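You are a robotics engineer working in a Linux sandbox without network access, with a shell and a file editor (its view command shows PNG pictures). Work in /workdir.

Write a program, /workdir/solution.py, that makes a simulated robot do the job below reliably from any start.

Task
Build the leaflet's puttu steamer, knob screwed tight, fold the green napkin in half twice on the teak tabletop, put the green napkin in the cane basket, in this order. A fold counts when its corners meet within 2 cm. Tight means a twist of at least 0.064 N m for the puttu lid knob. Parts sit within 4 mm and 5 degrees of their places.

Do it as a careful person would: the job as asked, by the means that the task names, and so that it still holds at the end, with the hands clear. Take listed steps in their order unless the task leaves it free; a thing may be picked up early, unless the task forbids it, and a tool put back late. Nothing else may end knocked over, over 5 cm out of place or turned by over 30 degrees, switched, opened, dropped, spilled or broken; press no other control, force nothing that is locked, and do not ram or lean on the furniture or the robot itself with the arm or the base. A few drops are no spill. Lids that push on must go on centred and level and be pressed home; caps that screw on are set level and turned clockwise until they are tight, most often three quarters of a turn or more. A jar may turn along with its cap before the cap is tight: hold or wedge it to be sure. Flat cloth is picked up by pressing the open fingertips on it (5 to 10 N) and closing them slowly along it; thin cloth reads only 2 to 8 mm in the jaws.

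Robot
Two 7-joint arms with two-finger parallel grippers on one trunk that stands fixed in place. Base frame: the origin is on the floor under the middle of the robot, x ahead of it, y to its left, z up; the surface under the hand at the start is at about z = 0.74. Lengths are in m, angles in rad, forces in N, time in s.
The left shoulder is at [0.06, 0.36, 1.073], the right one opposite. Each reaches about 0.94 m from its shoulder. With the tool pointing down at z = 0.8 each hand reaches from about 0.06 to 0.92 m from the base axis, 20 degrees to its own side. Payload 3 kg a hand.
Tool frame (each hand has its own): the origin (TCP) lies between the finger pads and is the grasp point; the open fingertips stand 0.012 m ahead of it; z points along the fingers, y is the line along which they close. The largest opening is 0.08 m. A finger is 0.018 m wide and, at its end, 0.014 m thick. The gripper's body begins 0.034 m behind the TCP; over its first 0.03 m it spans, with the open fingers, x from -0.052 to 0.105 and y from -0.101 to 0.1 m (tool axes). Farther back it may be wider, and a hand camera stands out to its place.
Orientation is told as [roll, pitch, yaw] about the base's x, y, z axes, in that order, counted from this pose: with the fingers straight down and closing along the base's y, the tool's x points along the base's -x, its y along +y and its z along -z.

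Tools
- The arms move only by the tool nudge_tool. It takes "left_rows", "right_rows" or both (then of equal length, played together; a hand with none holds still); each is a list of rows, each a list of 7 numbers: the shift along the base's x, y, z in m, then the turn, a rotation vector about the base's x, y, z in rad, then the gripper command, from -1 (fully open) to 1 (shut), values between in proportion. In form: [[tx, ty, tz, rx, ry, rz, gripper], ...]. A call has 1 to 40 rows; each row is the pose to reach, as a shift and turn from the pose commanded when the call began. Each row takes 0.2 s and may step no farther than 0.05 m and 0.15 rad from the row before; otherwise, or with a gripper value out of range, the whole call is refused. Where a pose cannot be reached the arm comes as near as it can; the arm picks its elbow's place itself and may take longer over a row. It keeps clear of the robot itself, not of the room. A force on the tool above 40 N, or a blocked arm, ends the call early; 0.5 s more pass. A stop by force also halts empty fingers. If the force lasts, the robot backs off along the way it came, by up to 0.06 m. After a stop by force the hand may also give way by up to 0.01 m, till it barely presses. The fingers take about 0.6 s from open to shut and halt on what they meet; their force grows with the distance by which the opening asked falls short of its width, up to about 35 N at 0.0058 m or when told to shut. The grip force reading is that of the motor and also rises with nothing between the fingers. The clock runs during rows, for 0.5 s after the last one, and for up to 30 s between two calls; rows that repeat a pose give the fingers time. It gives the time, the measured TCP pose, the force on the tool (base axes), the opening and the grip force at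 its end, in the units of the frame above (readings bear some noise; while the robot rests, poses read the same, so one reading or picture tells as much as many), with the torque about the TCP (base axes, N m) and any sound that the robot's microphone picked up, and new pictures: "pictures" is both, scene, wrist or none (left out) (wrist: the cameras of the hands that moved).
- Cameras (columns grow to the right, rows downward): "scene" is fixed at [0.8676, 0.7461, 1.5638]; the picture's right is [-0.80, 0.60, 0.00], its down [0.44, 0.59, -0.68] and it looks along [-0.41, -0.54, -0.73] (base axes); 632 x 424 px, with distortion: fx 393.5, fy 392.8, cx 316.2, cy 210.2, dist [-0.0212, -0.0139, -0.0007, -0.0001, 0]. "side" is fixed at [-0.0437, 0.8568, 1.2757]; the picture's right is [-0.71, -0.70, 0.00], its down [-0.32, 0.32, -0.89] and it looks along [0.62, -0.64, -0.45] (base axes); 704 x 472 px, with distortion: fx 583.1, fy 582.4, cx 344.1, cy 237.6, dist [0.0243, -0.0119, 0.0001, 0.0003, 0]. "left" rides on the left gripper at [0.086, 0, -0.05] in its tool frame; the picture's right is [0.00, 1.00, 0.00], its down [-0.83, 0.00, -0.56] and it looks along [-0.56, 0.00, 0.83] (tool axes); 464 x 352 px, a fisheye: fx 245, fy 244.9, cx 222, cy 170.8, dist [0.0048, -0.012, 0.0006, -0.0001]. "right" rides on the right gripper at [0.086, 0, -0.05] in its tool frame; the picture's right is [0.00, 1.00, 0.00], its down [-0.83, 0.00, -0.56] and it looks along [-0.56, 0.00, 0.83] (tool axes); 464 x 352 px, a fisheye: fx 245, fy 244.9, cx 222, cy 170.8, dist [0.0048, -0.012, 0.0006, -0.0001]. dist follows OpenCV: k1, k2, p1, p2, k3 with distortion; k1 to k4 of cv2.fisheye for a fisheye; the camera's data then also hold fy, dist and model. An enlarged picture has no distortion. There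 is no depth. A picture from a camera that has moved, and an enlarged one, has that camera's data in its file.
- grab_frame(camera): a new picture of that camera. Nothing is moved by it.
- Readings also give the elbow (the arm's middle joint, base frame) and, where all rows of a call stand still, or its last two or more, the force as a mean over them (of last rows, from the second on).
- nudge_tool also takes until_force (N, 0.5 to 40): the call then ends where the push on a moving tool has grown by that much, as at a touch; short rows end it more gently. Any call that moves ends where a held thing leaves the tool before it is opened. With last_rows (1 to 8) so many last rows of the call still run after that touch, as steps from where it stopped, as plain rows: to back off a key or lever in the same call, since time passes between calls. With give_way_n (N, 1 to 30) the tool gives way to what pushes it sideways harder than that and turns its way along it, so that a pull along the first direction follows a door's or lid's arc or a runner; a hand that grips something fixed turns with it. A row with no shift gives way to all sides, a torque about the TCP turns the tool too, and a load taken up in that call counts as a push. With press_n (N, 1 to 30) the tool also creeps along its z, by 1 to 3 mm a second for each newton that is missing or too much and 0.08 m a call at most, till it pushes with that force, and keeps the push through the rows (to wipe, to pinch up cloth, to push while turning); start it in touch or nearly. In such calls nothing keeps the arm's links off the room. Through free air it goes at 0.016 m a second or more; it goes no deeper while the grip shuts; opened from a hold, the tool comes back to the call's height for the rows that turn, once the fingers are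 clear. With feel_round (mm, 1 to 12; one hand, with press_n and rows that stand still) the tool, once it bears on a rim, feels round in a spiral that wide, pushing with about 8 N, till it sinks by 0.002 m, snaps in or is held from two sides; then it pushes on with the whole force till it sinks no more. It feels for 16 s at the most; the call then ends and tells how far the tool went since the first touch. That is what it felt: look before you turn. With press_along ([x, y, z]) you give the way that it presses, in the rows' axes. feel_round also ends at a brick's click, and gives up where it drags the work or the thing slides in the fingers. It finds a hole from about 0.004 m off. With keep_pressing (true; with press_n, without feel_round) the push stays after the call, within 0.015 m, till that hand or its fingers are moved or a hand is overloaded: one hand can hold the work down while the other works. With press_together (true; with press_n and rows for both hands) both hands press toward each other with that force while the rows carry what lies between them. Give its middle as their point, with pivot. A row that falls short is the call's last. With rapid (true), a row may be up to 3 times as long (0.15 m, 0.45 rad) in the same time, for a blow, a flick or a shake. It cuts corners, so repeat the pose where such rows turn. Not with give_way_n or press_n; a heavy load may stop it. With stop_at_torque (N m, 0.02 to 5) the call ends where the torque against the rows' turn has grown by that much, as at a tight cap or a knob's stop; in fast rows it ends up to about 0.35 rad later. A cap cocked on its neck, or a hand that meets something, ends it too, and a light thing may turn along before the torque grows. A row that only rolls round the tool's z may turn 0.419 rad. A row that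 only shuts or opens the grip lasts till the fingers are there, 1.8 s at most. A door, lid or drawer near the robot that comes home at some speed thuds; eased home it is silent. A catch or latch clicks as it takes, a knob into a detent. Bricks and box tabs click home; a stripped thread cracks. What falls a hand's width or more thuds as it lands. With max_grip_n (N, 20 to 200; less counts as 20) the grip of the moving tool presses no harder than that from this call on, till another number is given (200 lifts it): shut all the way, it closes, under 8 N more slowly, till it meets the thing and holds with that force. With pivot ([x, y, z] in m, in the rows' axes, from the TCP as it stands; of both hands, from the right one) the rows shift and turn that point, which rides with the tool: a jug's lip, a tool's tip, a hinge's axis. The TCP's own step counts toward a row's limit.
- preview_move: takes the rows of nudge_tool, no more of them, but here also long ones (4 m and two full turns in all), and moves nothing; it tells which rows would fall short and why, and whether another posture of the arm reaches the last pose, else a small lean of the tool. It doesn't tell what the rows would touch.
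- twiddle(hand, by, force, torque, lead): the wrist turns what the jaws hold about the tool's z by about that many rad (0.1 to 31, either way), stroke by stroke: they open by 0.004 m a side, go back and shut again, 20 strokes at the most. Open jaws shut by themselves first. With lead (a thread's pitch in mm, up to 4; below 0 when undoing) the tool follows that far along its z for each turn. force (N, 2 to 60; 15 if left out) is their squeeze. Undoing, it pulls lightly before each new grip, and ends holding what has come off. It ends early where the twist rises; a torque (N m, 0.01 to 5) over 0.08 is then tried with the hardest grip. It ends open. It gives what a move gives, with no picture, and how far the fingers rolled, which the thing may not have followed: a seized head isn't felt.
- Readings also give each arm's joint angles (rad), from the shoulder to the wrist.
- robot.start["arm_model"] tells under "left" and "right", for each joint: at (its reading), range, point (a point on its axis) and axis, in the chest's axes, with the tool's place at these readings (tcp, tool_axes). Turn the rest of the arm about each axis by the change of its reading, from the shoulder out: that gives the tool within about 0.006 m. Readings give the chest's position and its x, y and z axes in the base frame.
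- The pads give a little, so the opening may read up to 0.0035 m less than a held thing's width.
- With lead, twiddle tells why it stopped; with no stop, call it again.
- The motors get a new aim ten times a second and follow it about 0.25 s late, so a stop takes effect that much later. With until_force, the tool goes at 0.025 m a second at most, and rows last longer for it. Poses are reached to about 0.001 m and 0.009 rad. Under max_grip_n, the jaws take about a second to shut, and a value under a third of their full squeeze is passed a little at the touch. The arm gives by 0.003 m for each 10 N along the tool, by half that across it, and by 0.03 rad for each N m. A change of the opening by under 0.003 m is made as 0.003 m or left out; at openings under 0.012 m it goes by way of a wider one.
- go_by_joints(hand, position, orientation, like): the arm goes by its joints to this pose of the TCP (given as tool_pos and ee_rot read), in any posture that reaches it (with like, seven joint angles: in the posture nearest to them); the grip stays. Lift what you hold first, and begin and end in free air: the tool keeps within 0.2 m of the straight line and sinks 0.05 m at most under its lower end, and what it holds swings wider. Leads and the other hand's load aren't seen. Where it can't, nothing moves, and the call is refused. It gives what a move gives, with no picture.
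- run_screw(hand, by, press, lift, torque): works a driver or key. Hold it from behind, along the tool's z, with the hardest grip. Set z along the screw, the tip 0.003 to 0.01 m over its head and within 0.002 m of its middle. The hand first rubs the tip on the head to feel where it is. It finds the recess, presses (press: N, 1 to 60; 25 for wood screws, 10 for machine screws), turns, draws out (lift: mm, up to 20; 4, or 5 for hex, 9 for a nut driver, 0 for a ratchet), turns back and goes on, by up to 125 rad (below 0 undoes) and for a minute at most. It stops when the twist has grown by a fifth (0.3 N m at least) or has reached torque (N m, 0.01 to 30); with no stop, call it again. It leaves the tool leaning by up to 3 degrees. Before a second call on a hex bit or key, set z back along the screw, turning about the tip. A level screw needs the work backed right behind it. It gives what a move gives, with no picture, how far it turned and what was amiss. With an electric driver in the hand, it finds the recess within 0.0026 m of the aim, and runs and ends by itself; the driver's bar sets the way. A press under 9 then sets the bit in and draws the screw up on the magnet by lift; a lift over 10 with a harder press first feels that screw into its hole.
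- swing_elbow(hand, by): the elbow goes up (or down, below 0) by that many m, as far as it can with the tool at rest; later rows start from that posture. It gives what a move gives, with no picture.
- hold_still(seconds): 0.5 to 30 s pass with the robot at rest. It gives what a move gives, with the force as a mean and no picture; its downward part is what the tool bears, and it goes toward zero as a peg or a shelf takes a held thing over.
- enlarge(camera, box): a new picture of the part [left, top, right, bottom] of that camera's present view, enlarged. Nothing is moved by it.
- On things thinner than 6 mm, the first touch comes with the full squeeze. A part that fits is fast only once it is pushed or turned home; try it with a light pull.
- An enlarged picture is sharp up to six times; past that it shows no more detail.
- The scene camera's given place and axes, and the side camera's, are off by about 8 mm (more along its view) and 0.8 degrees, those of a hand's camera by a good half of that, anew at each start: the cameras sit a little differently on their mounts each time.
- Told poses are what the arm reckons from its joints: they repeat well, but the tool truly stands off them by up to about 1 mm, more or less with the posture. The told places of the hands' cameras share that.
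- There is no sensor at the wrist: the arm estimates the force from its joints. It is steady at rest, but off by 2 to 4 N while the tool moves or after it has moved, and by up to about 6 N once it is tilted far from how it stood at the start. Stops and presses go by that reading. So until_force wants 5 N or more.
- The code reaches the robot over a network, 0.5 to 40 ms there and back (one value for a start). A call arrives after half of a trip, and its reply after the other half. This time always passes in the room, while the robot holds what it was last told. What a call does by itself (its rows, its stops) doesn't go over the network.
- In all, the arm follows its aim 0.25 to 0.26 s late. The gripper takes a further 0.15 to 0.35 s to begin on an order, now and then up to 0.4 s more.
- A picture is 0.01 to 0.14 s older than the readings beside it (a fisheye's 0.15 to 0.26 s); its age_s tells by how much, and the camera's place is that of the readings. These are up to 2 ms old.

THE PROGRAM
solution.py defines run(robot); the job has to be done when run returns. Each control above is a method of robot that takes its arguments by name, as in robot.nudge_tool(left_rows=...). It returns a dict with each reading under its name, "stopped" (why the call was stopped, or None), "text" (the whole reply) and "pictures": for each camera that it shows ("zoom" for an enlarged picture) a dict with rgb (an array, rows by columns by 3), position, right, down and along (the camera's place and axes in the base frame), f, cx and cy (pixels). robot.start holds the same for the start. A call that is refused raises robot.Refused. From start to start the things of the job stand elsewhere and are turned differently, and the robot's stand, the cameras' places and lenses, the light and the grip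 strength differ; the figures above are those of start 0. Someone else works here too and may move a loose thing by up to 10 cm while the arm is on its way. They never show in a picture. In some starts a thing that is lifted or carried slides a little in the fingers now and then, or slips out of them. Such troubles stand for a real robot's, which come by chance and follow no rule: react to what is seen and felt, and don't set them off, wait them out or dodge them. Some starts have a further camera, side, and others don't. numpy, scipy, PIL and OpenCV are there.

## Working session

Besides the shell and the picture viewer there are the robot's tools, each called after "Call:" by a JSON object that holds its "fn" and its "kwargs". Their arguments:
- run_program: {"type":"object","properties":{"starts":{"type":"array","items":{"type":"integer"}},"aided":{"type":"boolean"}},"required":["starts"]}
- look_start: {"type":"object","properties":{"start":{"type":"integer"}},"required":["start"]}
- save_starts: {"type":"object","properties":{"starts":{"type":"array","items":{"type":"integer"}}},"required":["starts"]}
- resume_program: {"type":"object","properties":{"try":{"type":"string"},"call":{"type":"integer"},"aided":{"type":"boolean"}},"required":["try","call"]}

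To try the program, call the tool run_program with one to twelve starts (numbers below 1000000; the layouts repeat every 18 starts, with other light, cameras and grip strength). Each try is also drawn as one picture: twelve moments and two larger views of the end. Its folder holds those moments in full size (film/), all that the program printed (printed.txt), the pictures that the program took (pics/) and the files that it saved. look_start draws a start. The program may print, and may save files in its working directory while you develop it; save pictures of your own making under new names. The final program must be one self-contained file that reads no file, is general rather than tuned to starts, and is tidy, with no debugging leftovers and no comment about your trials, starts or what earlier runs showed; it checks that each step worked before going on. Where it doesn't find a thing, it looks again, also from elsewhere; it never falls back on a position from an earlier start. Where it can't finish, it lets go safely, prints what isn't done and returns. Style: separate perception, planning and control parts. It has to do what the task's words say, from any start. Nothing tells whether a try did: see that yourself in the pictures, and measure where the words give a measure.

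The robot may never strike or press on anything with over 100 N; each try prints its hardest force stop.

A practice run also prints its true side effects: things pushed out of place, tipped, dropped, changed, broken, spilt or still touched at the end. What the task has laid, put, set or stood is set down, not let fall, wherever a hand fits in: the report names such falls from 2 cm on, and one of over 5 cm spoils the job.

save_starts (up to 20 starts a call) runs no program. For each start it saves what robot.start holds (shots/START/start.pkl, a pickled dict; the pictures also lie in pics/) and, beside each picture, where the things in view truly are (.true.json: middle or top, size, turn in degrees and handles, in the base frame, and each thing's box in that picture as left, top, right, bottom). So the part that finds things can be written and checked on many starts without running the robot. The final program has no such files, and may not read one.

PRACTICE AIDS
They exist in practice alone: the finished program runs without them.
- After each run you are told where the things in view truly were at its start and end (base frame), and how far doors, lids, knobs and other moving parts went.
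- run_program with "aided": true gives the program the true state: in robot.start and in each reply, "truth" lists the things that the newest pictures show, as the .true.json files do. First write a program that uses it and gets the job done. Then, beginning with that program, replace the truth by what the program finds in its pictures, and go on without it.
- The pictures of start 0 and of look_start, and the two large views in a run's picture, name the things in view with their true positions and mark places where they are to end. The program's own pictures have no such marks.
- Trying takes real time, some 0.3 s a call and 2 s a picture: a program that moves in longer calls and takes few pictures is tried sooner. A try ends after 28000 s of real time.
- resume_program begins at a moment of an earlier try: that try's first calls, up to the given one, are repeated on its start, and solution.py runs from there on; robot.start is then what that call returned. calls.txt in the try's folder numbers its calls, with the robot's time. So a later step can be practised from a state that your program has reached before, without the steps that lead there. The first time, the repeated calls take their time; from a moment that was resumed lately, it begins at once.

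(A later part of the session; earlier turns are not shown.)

View /workdir/tmp/a.png

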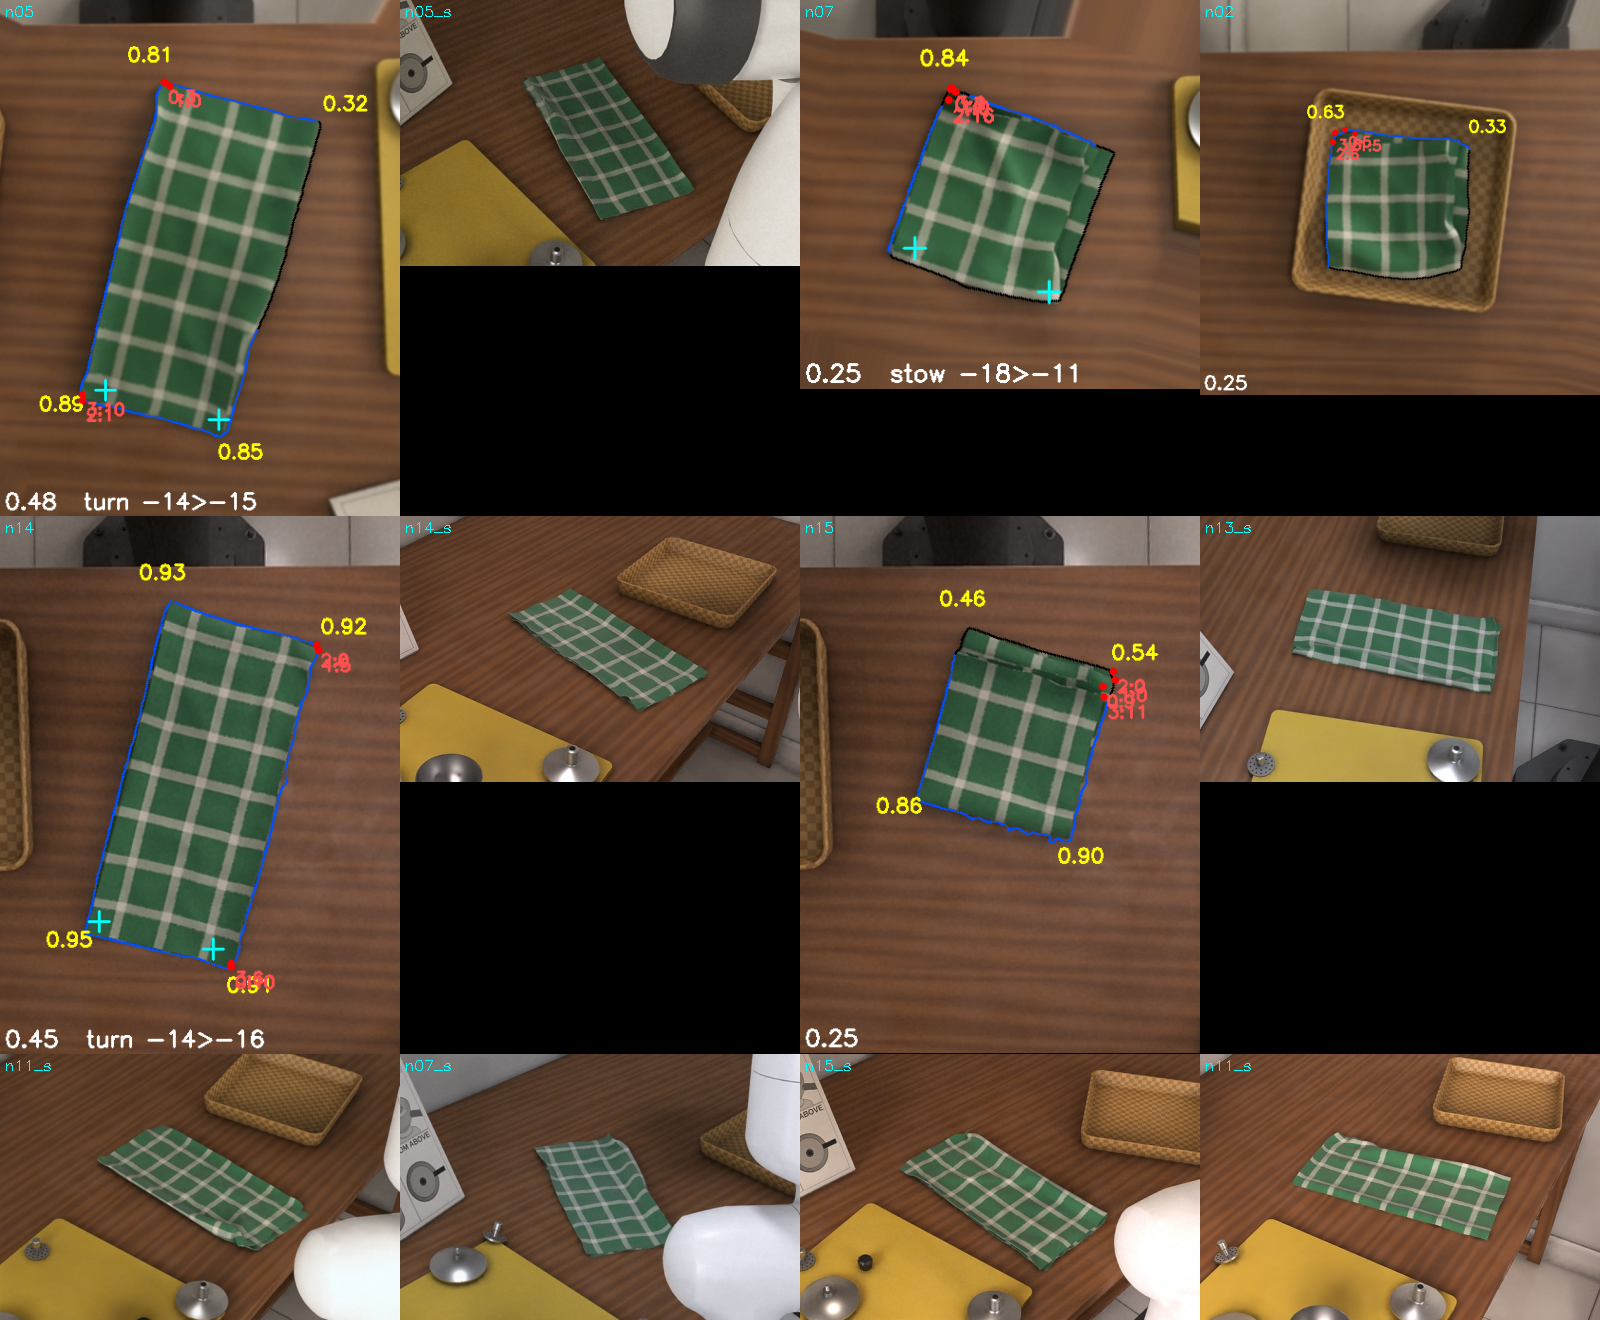

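```bash
cd /workdir; wc -l src/*.py; cat src/46_lays.py src/48_folding.py
```

```text
   119 src/00_geometry.py
   122 src/10_camera.py
   146 src/20_shapes.py
    90 src/22_fit.py
   277 src/24_room.py
   221 src/30_napkin.py
    54 src/40_kinematics.py
   184 src/42_clearance.py
   195 src/44_grasps.py
   282 src/46_lays.py
   143 src/47_spreading.py
   231 src/48_folding.py
   134 src/60_rig.py
   145 src/62_pilot.py
   281 src/64_steamer.py
   326 src/66_cloth.py
    19 src/90_main.py
  2969 total
# ---------------------------------------------------------------------------
# Planning: hanging the napkin up and laying it down
# ---------------------------------------------------------------------------

PINCH_OPENING, PARTING = 0.05, 0.024
TOUCH_HEIGHT = 0.0135
BRUSH, BRUSH_OPENING, RAKE = 0.04, 0.04, 0.25
NARROWEST_SPAN, WIDEST_SPAN = 0.122, 0.42
JAMMING_REACH = 0.45
PRESS_OPENING, PRESS_DIP, PULL_DIP = 0.012, 0.035, 0.022


@dataclass(frozen=True, eq=False)
class Hang:
    """A way to hang the napkin from both ends of a line, or from one point where the span is 0.

    The edge is the level pose of the line's middle, with x toward the side that is to lead when the cloth is laid.
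    Length, width and offset (along y) are those of the hanging cloth, which is taut somewhere between the span and
    the span plus the slack. The tools tip by the dip, so that a finger on the bare table bears as well as one on
    the cloth, tip further by the rake as they come down, and lean apart by their splays. Pinned, the trailing finger holds the layers in place while the
    leading one closes. Flipped, the cloth comes down on its other face.
    """
    edge: Pose
    span: float
    length: float
    width: float
    slack: float = 0.0
    offset: float = 0.0
    opening: float = PINCH_OPENING
    dip: float = 0.015
    rake: float = 0.0
    splays: tuple = None
    pinned: bool = False
    flipped: bool = False

    def reversed(self):
        """The same hang with the other face leading."""
        return replace(self, edge=self.edge @ frame(np.zeros(3), np.pi), offset=-self.offset, dip=-self.dip, rake=-RAKE, flipped=True)

    @property
    def points(self):
        return self.edge @ np.outer((0.5, -0.5), (0, self.span, 0))

    @property
    def is_hem(self):
        return self.span > 0.2 and self.slack < 0.05

    def apart(self, other):
        return min(norm(self.points - other.points[::way]).max() for way in (1, -1))

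    @property
    def footprint(self):
        x, y = np.meshgrid(np.linspace(-self.length, 0.02, 9), np.linspace(-0.5, 0.5, 9))
        return np.c_[x.ravel(), y.ravel() * self.width + self.offset, np.zeros(x.size)]


def along(edge, ahead, height=0.0):
    return edge @ frame(vec(ahead, 0, height), 0)


def hang_between(first, second, length, width, **details):
    """The hang whose leading side lies to the right of the way from the second point to the first."""
    edge = frame(at_height((first + second) / 2, TABLE), heading(first - second) - np.pi / 2)
    return Hang(edge, norm(level(first - second)), length, width, **details)


def fingertips(tool, opening):
    return tool @ np.array(list(itertools.product((-0.009, 0.012), (-opening / 2 - 0.016, opening / 2 + 0.016), (FINGERTIP,))))


def pinching(room, hang, side):
    """The tool pose, camera outward, at one end (side 1 or -1) of the hang's line."""
    splay = hang.splays[side < 0] if hang.splays else np.interp(hang.span, (0.0, NARROWEST_SPAN, 0.15, 0.21), (0.0, 0.2, 0.2, 0.0))
    axes = turn(vec(0, hang.dip, 0)) @ pointing_down(-side * np.pi / 2, (0, -side * splay))
    tool = hang.edge @ Pose(vec(FINGERTIP * hang.dip, side * hang.span / 2, TOUCH_HEIGHT + 0.0075 * abs(splay) + 0.011 * abs(hang.dip)), axes)
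    return tool.raised(room.floor(fingertips(tool, hang.opening)).max() - TABLE)


def pressing(hang, beyond):
    """The hangs of the hands before and after they open: one finger holds the cloth down, the other strokes it out backward, so far beyond the line."""
    sweep = FULL_OPENING - PRESS_OPENING
    start = replace(hang, edge=along(hang.edge, sweep + 0.02 - beyond), opening=PRESS_OPENING, dip=PRESS_DIP)
    return start, replace(start, edge=along(start.edge, -sweep / 2), opening=FULL_OPENING)


@dataclass(frozen=True, eq=False)
class Lay:
    """The frame where the held edge ends, and how far behind it the cloth hangs at first.

    A ploughing lay lets the lower hem hang down beyond the table's front edge and draws it over that edge,
    which opens corners that are turned under.
    """
    end: Pose
    run: float
    merit: float = 0.0
    plough: bool = False

    def edges(self, length):
        """The frames that the held edge passes as the cloth is drawn out and down."""
        if self.plough:
            stops = [(-self.run, length + 0.04), (-self.run, length - 0.05), (0.15 - self.run, length - 0.08), (-0.13, 0.14)]
        else:
            stops = [(0.035 - self.run, length + 0.03), (0.14 - self.run, length - 0.04)]
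        return [along(self.end, x, z - TOUCH_HEIGHT) for x, z in [*stops, (0, 0.035), (0, TOUCH_HEIGHT + 0.004)]]


@dataclass(frozen=True, eq=False)
class Carry:
    """A hang with its hands {hand: side}, its lay, and the turn from the one to the other."""
    space: Space
    hang: Hang
    sides: dict
    lay: Lay = None
    sweep: float = 0.0

    def hands(self, edges, span, rake=0.0):
        """The paths of the hands that hold the edge in these frames."""
        hangs = [replace(self.hang, edge=edge, span=span, dip=self.hang.dip + np.interp(edge.p[2] - TABLE, (0.03, 0.13), (rake, 0))) for edge in edges]
        return {hand: [self.space.relaxed(hand, pinching(self.space.room, hang, side)) for hang in hangs] for hand, side in self.sides.items()}

    @property
    def picks(self):
        return {hand: pinching(self.space.room, self.hang, side) for hand, side in self.sides.items()}

    @property
    def held(self):
        """The frame of the edge once the fingers have closed."""
        return along(self.hang.edge, -self.hang.pinned * self.hang.opening / 2)

    @property
    def hoist(self):
        """The paths from the pinches to where the cloth hangs ready to be laid."""
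        hang, top = self.hang, self.lay.edges(self.hang.length)[0].p
        edge = along(self.held, -0.02 * hang.pinned)
        clear = at_height(edge.p, top[2] - 0.02)
        count = int(max(abs(self.sweep) / 0.3, norm(top - clear) / 0.15)) + 1
        edges = [edge.raised(0.03 + 0.015 * hang.pinned), Pose((edge.p + 2 * clear) / 3, edge.R)]
        edges += [frame(clear + share * (top - clear), heading(edge.R[:, 0]) + share * self.sweep) for share in np.linspace(0, 1, count + 1)]
        return self.hands(edges, hang.span)

    def descent(self, span):
        return self.hands(self.lay.edges(self.hang.length), span, self.hang.rake)

    def is_free(self):
        """Whether the hands can go the whole way."""
        hoist, descent = self.hoist, self.descent(self.hang.span)
        return self.space.path_ease({hand: hoist[hand] + descent[hand] for hand in self.sides}, 0.0) > 0

    def widest_span(self):
        """The span up to which the hands can be parted and still lay the cloth."""
        spans = self.hang.span + self.hang.slack * np.linspace(1, 0, 5)
        return next((span for span in spans if self.space.path_ease(self.descent(span), 0.03) > 0), self.hang.span)


def has_way_ahead(space, poses, ahead, opening, beyond=0.0):
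    """Whether the hands can open ahead, the trailing fingers staying in place, and go on beyond that without meeting anything."""
    ends = [pose.shifted(ahead * (opening / 2 + beyond)) for pose in poses]
    floors = [space.room.floor(fingertips(end, opening + 0.008)).max() - space.room.floor(fingertips(pose, 0.0)).max() for pose, end in zip(poses, ends)]
    return max(floors) <= 0 and space.hand_room(ends, opening).min() > 0.005


def table_lays(room, hang, drag, on_teak):
    """The lays after which the cloth lies free on the table."""
    lane = (room.basket.p[1] + room.board.p[1]) / 2
    x, y, angles = (grid.ravel() for grid in np.meshgrid(room.front + np.arange(0.1, 0.36, 0.015), lane + np.arange(-0.15, 0.35, 0.02),
                                                         np.arange(48) * np.pi / 24))
    turns = turn(np.outer(angles, UP))
    ends = np.c_[x, y, np.full(len(x), TABLE)] + turns[:, :, 0] * hang.length / 2
    rim = hang.footprint[np.pad(np.zeros((7, 7), bool), 1, constant_values=True).ravel()]
    covered = ends[:, None] + rim @ turns.transpose(0, 2, 1)
    free = room.is_open_table(covered, 0.008).all(axis=1) & ~room.in_basket(covered, 0.008).any(axis=1)
    for pose in room.parts.values():
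        free &= norm((covered - pose.p)[..., :2]).min(axis=1) > 0.09
    if on_teak:
        free &= ~room.on_board(covered, 0.012).any(axis=1)
    ends, turns, covered = ends[free], turns[free], covered[free]
    swept = covered - turns[:, None, :, 0] * (drag + 0.03)
    merits = -3 * room.on_board(covered, 0.02).mean(axis=1) - 3 * room.in_basket(swept, 0.01).mean(axis=1)
    merits -= 0.3 * room.in_basket(covered, 0.03).any(axis=1) + 0.3 * ~room.is_open_table(covered, 0.025).all(axis=1)
    merits -= 3 * (~room.is_open_table(swept) & (swept[..., 0] > room.front)).mean(axis=1)
    return [Lay(Pose(end, R), hang.length + drag + 0.07, merit) for end, R, merit in zip(ends, turns, merits)]


def ploughing(room, hang, lays, gain):
    """Those of the lays that lead away from the table's front edge, begun beyond that edge."""
    ploughs = []
    for lay in lays:
        ahead = lay.end.R[0, 0]
        run = ((lay.end @ hang.footprint[8::9])[:, 0].max() - 0.02 * ahead - room.front + 0.025) / max(ahead, 0.01)
        if ahead > 0.95 and run < hang.length + 0.16:
            ploughs.append(replace(lay, run=run, merit=lay.merit + gain, plough=True))
    return ploughs


def thinned(lays, count):
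    """So many of the lays, spread over all headings, the better ones first."""
    groups = {}
    for lay in sorted(lays, key=lambda lay: -lay.merit - 0.3 * np.sin(9973 * lay.end.p.sum())):
        groups.setdefault((round(heading(lay.end.R[:, 0]), 2), lay.plough), []).append(lay)
    return [lay for row in itertools.zip_longest(*groups.values()) for lay in row if lay][:count]


def hold_eases(space, hangs, sides):
    """For each hang, how easily the hands {hand: side} can be at the ends of its line."""
    eases, joints = [], {}
    for hand, side in sides.items():
        poses = [pinching(space.room, hang, side) for hang in hangs]
        ease, joints[hand] = (space.ease if len(sides) == 2 else space.lone_ease)(hand, poses, hangs[0].opening)
        eases.append(ease)
    if len(sides) == 2:
        eases += [space.mutual_ease(joints), np.array([10 * (sides["left"] * hang.edge.R[1, 1] + 0.3) for hang in hangs])]
    return np.min(eases, axis=0)


def pick_eases(space, hangs, sides):
    """As hold_eases, but the fingertips of each hand have to bear on one surface.

    Close to its shoulder, a finger that slides under pressure tends to jam, above all if it slides outward.
    """
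    tips = np.array([[fingertips(pinching(space.room, hang, side), hang.opening) for side in sides.values()] for hang in hangs])
    even = (np.ptp(space.room.floor(tips), axis=2) == 0) & space.room.is_open_table(tips.mean(axis=2), 0.012)
    outward = (tips.mean(axis=2) - [space.arms[hand].shoulder for hand in sides]) * (1, 1, 0)
    slides = np.array([-hang.edge.R[:, 0] * hang.pinned for hang in hangs])
    jams = (norm(outward) < JAMMING_REACH) & ((unit(outward) * slides[:, None]).sum(axis=2) > 0.2)
    sliding = np.where(jams, 0.02, np.interp(norm(outward), (0.4, 0.48), (0.16, 1))).min(axis=1)
    return np.where(even.all(axis=1), np.minimum(hold_eases(space, hangs, sides), sliding), -1)


def stroke_eases(space, hangs, sides):
    """As hold_eases, but the fingertips have to be clear of the board and of the basket's rim."""
    tips = np.array([[fingertips(pinching(space.room, hang, side), hang.opening) for side in sides.values()] for hang in hangs])
    return np.where(np.ptp(space.room.floor(tips), axis=(1, 2)) == 0, hold_eases(space, hangs, sides) + 0.1, -1)


def hand_choices(hang):
    if hang.span:
        return [{"left": side, "right": -side} for side in (1, -1)]
    return [{hand: side} for hand in HANDS for side in (1, -1)]


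def best_pick_eases(space, hangs):
    return np.max([pick_eases(space, hangs, sides) for sides in hand_choices(hangs[0])], axis=0)


def lay_options(carry, lays):
    """For each of the lays that the hands can make, its number, the ease, and the carry completed with it."""
    space, hang, eases = carry.space, carry.hang, []
    for edges in ([along(lay.end, 0.015, 0.004) for lay in lays], [lay.edges(hang.length)[0] for lay in lays]):
        rated = {hand: space.ease(hand, path, 0.03) for hand, path in carry.hands(edges, hang.span + hang.slack / 2, hang.rake).items()}
        joints = {hand: rows for hand, (_, rows) in rated.items()}
        eases += [ease for ease, _ in rated.values()] + ([space.mutual_ease(joints)] if hang.span else [])
    ease, (hand, pick) = np.min(eases, axis=0), next(iter(carry.picks.items()))
    arm = space.arms[hand]
    rough = arm.yaw(joints[hand]) - arm.yaw(arm.solve([pick])[0])
    sweeps = rough + wrap(np.array([heading(lay.end.R[:, 0]) for lay in lays]) - heading(hang.edge.R[:, 0]) - rough)
    return [(i, ease[i], replace(carry, lay=lays[i], sweep=sweeps[i])) for i in np.flatnonzero(ease > 0)]


def plan_carry(space, hang, lays, sequel=None):
    """The best way to carry the hang to one of the lays, or None; sequel rates lays by what is to follow them."""
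    choices = [(sides, ease) for sides in hand_choices(hang) if (ease := pick_eases(space, [hang], sides)[0]) > 0]
    lays = thinned(lays(), 700 if hang.span else 300) if choices else []
    options = [(i, 0.7 * ease + pick_ease - 0.1 * abs(carry.sweep) + carry.lay.merit, carry)
               for sides, pick_ease in choices if lays for i, ease, carry in lay_options(Carry(space, hang, sides), lays)]
    if not options:
        return None
    _, merits, carries = zip(*sorted(options, key=lambda option: option[0])[:260])
    merits = np.array(merits) + (sequel([carry.lay for carry in carries]) if sequel else 0)
    for i in np.argsort(-merits)[:min(25, np.isfinite(merits).sum())]:
        if carries[i].is_free():
            return carries[i]
    return None


def first_feasible(space, hangs, lays, sequel=None):
    for hang in hangs:
        carry = plan_carry(space, hang, functools.partial(lays, hang), sequel and functools.partial(sequel, hang))
        if carry:
            return carry
    return None


# ---------------------------------------------------------------------------
# Planning: folding the napkin and stowing it
# ---------------------------------------------------------------------------

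CREASE_INSET, CREASE_OPENING, FOLD_DRAG = 0.018, 0.065, 0.04
LOOP, LOOP_OPENING, LOOP_DIP = 0.042, 0.052, 0.04
OVERSHOOT = vec(-0.007, 0.001)
LIP_LOSSES, FAIR_SET_BACKS = vec(0.004, 0.002), vec(0.01, 0.013)
DIAGONAL = HALF * np.sqrt(2)
TIP_LOOP, TIP_OPENING, TIP_DIP, TIP_LEAD = 0.05, 0.06, 0.036, 0.008
LOOSE_INSET, JOINED_INSET = 0.026, 0.012
LEANS = ((0.0, 0.15), (0.15, 0.0), (0.0, 0.3), (0.15, 0.15), (0.3, 0.0), (0.2, 0.3))


def edge_hang(loose, joined, middle, leans):
    """The hang from loops of all layers at an edge of the folded napkin.

    The edge runs from loose corners to an end of the first fold; the leans are those of the left and the right hand.
    """
    across, span = unit(level(joined - loose)), norm(joined - loose) - LOOSE_INSET - JOINED_INSET
    outward = np.cross(across, UP) * np.sign(np.cross(across, UP) @ (loose - middle))
    edge = frame(at_height(loose + across * (LOOSE_INSET + span / 2), TABLE), heading(outward))
    return Hang(along(edge, LOOP_OPENING / 2 - LOOP), span, HALF - 0.025, HALF, opening=LOOP_OPENING, dip=LOOP_DIP,
                splays=leans if outward[0] > 0 else leans[::-1], pinned=True)


@dataclass(frozen=True, eq=False)
class Turnover(Carry):
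    """A fold made by carrying the held edge over onto the opposite one; the lay's end is where the pinches come down.

    First the napkin is drawn back by the lay's run, which brings a far edge within reach.
    """

    @property
    def start(self):
        return along(self.held, self.lay.run)

    @property
    def peel(self):
        """The paths that raise the pinched edge and leave the rest of the cloth where it is."""
        return self.hands([along(self.held, -0.004, 0.018), along(self.held, -0.022, 0.045)], self.hang.span)

    @property
    def vacated(self):
        """For each hand, points of the table that are bare once it has peeled a pinned edge off it."""
        x, y = (grid.ravel() for grid in np.meshgrid(np.linspace(0.004, 0.03, 14), np.linspace(-0.02, 0.02, 20)))
        spots = {hand: self.held @ np.c_[x, side * self.hang.span / 2 + y, 0 * x] for hand, side in self.sides.items()}
        return {hand: points[self.space.room.is_open_table(points, 0.005)] for hand, points in spots.items()}

    @property
    def hoist(self):
        return self.hands([along(self.start, -0.012, 0.03)] * bool(self.lay.run) + [along(self.start, -0.022, 0.045)], self.hang.span)

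    def descent(self, span):
        """An arch so low that the lying half is not pulled."""
        way = norm(self.lay.end.p - self.start.p)
        arch = [(0.045, 0.07), (0.09, 0.105), (way / 2, 0.125), (way - 0.075, 0.1), (way - 0.03, 0.06), (way - 0.005, 0.025), (way, 0.005)]
        return self.hands([self.start.blend(self.lay.end, gone / way).raised(height) for gone, height in arch], span)

    @property
    def drawn_back(self):
        return replace(self.hang, edge=along(self.start, -0.012, 0.03), opening=0.0)

    @property
    def landing(self):
        return replace(self.hang, edge=self.lay.end, opening=0.0)

    @property
    def pressings(self):
        """The strokes that unroll the loops once they have been put down."""
        return [pressing(self.landing, beyond) for beyond in (LOOP - 0.026, LOOP + 0.004)]

    @property
    def pressed(self):
        return self.pressings[-1][1]

    @property
    def fold(self):
        return self.start.blend(self.lay.end, 0.5)


def turnover(space, taken, target, leans, drag):
    """The turnover from one edge (loose end, joined end) of the strip to the other."""
    middle = (taken.mean(axis=0) + target.mean(axis=0)) / 2
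    hang, under = (edge_hang(*edge, middle, leans) for edge in (taken, target))
    to_loose = np.sign(under.edge.R[:, 1] @ (target[0] - target[1]))
    end = under.edge @ frame(vec(OVERSHOOT[0] - LOOP_OPENING / 2, to_loose * (OVERSHOOT[1] + (under.span - hang.span) / 2), 0), np.pi)
    left = 1 if hang.edge.R[0, 0] > 0 else -1
    return Turnover(space, hang, {"left": left, "right": -left}, Lay(along(end, drag), drag))


def turnover_merits(space, options):
    """For each turnover, how well it can be made: easy for the arms, with upright tools and no dragging."""
    room, eases = space.room, np.full(len(options), -1.0)
    lying = np.array([option.fold @ option.hang.footprint for option in options])
    free = ~(room.on_board(lying, 0.005) | room.in_basket(lying, 0.005) | ~room.is_open_table(lying)).any(axis=1)
    for left in (1, -1):
        chosen = np.flatnonzero(free & [left * option.hang.edge.R[0, 0] > 0.8 for option in options])
        eases[chosen] = 1.0
        for stage, rate in (("hang", pick_eases), ("landing", hold_eases), ("pressed", stroke_eases), ("drawn_back", hold_eases)):
            if len(chosen):
                eases[chosen] = np.minimum(eases[chosen], rate(space, [getattr(options[i], stage) for i in chosen], {"left": left, "right": -left}))
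                chosen = chosen[eases[chosen] > 0]
    costs = np.array([2 * sum(option.hang.splays) + 7 * option.lay.run for option in options])
    return np.where(eases > 0, 3 * eases.clip(None, 0.7) - costs, -np.inf)


def plan_first_fold(space, sheet, tolerance, lips, strict):
    """The fold hung from a midline, laid on the teak where the second fold can be made.

    The hem that lands underneath has to be flat and should have none of the lips, points where the cloth
    has been bent upward, or it would be tucked in.
    """
    def sequel(least, _, lays):
        best = np.full(len(lays), -np.inf)
        edges = np.array([[(0.024 - HALF, way * HALF, 0), (0.02, way * HALF, 0)] for way in (1, -1)])
        for drag, (taken, target), leans in itertools.product((0.0, 0.04, 0.08, 0.12), (edges, edges[::-1]), LEANS[:3]):
            if best.max() < 1.6 - 6 * drag or not drag:
                best = np.maximum(best, turnover_merits(space, [turnover(space, lay.end @ taken, lay.end @ target, leans, drag) for lay in lays]))
        return np.where(best > least, best, -np.inf)

    def lays(hang):
        return [lay for lay in table_lays(space.room, hang, FOLD_DRAG, True) if abs(lay.end.R[1, 0]) > 0.85]

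    ranked = []
    for k, (start, end) in enumerate(HEMS[:, [0, -1]]):
        under, over = sheet.gaps[k].max(), sheet.gaps[k - 2].max()
        lip_count = sum(norm(sheet.place(HEMS[k]) - lip).min() < 0.06 for lip in lips)
        if under < tolerance and over < tolerance + 0.004 and sheet.gaps.max() < tolerance + 0.012 and not (strict and lip_count):
            hang = hang_between(*sheet.place(np.outer((0.5, -0.5), end - start)), HALF + FINGERTIP - CREASE_OPENING / 2, NAPKIN_SIDE,
                                opening=CREASE_OPENING, dip=0.0)
            ranked.append((under + 0.5 * over + 0.008 * lip_count, replace(hang, span=hang.span - 2 * CREASE_INSET)))
    hangs = [hang for _, hang in sorted(ranked, key=lambda entry: entry[0])]
    return first_feasible(space, hangs, lays, functools.partial(sequel, 0.3)) or first_feasible(space, hangs, lays, functools.partial(sequel, -2))


def skew(napkin, fold):
    """How much nearer to the first fold one loose corner lies than the other."""
    return np.ptp(napkin.corners_round(fold)[2:] @ fold.R[:, 0])


def plan_second_fold(space, napkin, fold, shunned):
    """The turnover of a napkin whose first fold faces the x of that frame; it brings the loose corners exactly together."""
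    ends = napkin.corners_round(fold)[[[3, 0], [2, 1]]]
    options = [turnover(space, *edges, *way) for edges in (ends, ends[::-1]) for way in itertools.product(LEANS, np.arange(0, 0.17, 0.02))]
    ranked = []
    for option, merit in zip(options, turnover_merits(space, options)):
        tried = sum(option.hang.apart(hang) < 0.06 for hang in shunned)
        if np.isfinite(merit):
            ranked.append((merit - 0.7 * tried + 0.2 * option.hang.edge.R[0, 0], option))
    return next((option for _, option in sorted(ranked, key=lambda entry: -entry[0]) if option.is_free()), None)


def loose_first(corners, folds):
    """The corners of the folded napkin, those away from its first fold first."""
    return sorted(corners, key=lambda corner: corner @ folds[0].R[:, 0])


def plan_ironing(space, napkin, folds):
    """The strokes, each a hang and its hand {hand: side}, that flatten the loose corners of the folded napkin."""
    strokes = []
    for corner in loose_first(napkin.corners_round(folds[-1])[2:], folds)[:3 - len(folds)]:
        inward = heading(folds[-1].R @ (np.sign((napkin.middle - corner) @ folds[-1].R) * (1, 1, 0)))
        ranked = []
        for angle, beyond, splay in itertools.product((0.0, -0.3, 0.3, -0.6, 0.6), (0.002, -0.006), (0.0, -0.2, 0.2)):
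            stroke = pressing(Hang(frame(at_height(corner, TABLE), inward + angle), 0.0, 0.0, 0.0, splays=(splay, splay)), beyond)
            ranked += [(min(ease, 0.5) - 0.5 * abs(angle) - abs(splay) + 20 * beyond + 0.1 * (LOOKER in sides), stroke[0], sides)
                       for sides in hand_choices(stroke[0]) if (ease := stroke_eases(space, stroke[::-1], sides).min()) > 0.1]
        if ranked:
            strokes.append(max(ranked, key=lambda entry: entry[0])[1:])
    return strokes


@dataclass(frozen=True, eq=False)
class LooseCorner:
    """The corner of the twice-folded napkin where its own corners meet.

    The outward directions lead away from the second fold and from the first; the top layer lies back along them by the set-backs.
    """
    p: np.ndarray
    outward: np.ndarray
    set_backs: np.ndarray

    @classmethod
    def of(cls, napkin, folds, margins):
        """The margins are those of the hems that lay ahead, to the left and to the right when the first fold was made."""
        p, plaid = loose_first(napkin.corners_round(folds[1])[2:], folds)[0], Plaid(napkin)
        outward = np.array([plaid.axis_toward(-fold.R[:, 0]) for fold in folds[::-1]])
        top_margins = vec(margins[1 if folds[1].R[:, 0] @ folds[0].R[:, 1] > 0 else 2], margins[0]) - LIP_LOSSES
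        return cls(p, outward, vec(*(plaid.set_back(p, outward[k], outward[1 - k], top_margins[k]) for k in (0, 1))))


def plan_evening(space, corner):
    """The pull that draws the top layer out to the others while a finger holds those down: its hang, its hand {hand: side} and its length."""
    ranked = []
    for k in np.flatnonzero(corner.set_backs > FAIR_SET_BACKS):
        for hold, inset, angle, splay in itertools.product((0.006, 0.01, 0.014), (0.022, 0.04), (0.0, -0.25, 0.25), (0.0, -0.15, 0.15)):
            length = corner.set_backs[k] - hold
            pin = corner.p - hold * corner.outward[k] - (max(corner.set_backs[1 - k], 0) + inset) * corner.outward[1 - k]
            edge = frame(at_height(pin, TABLE), heading(corner.outward[k]) + angle)
            opening = min(length + 0.04, FULL_OPENING)
            hang = Hang(along(edge, -opening / 2), 0.0, 0.0, 0.0, opening=opening, dip=PULL_DIP, splays=(splay, splay))
            for sides in hand_choices(hang):
                tips = fingertips(pinching(space.room, hang, *sides.values()), opening)
                off_walls = space.room.in_basket(tips, -0.013).all() or not space.room.in_basket(tips).any()
                if length > 0.004 and off_walls and (ease := stroke_eases(space, [hang], sides)[0]) > 0.1:
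                    merit = 100 * (length - FAIR_SET_BACKS[k]) + min(ease, 0.5) - abs(angle) - 2 * abs(splay) - 8 * inset + 0.1 * (LOOKER in sides)
                    ranked.append((merit, hang, sides, length))
    return max(ranked, key=lambda entry: entry[0])[1:] if ranked else None


class Stowing(Lay):
    """A lay that lets the lowest corner down outside the basket and draws it in over the rim, so that the layers trail flat."""

    def edges(self, length):
        stops = [(-0.02, length + 0.05), (-0.015, length + 0.012), (0.04, length - 0.005), (0.085, length - 0.03), (0.14, length - 0.08)]
        stops += [(self.run - 0.05, 0.07), (self.run - 0.02, 0.045), (self.run, 0.03), (self.run, TOUCH_HEIGHT + 0.004)]
        return [along(self.end, x - self.run, z - TOUCH_HEIGHT) for x, z in stops]


def plan_stowing(space, napkin, folds):
    """The carry that takes the napkin by its closed corner, where the layers are tied together, and draws it cornerwise into the basket."""
    corners, reach = napkin.corners_round(folds[1]), DIAGONAL / 2 - TIP_LOOP + TIP_LEAD
    closed, loose = loose_first(corners[:2], folds)[1], loose_first(corners[2:], folds)[0]
    lays = [Stowing(along(space.room.basket @ frame(np.zeros(3), angle), reach), reach + 0.69 * BASKET.size[0]) for angle in np.pi * np.arange(0.25, 2, 0.5)]
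    edge = along(frame(at_height(closed, TABLE), heading(closed - loose)), TIP_OPENING / 2 - TIP_LOOP)
    hangs = [Hang(edge, 0.0, DIAGONAL - TIP_LOOP, DIAGONAL, opening=TIP_OPENING, dip=TIP_DIP, splays=(splay, splay), pinned=True)
             for splay in (0.0, 0.15, -0.15, 0.3, -0.3)]
    return first_feasible(space, hangs, lambda _: lays)
```

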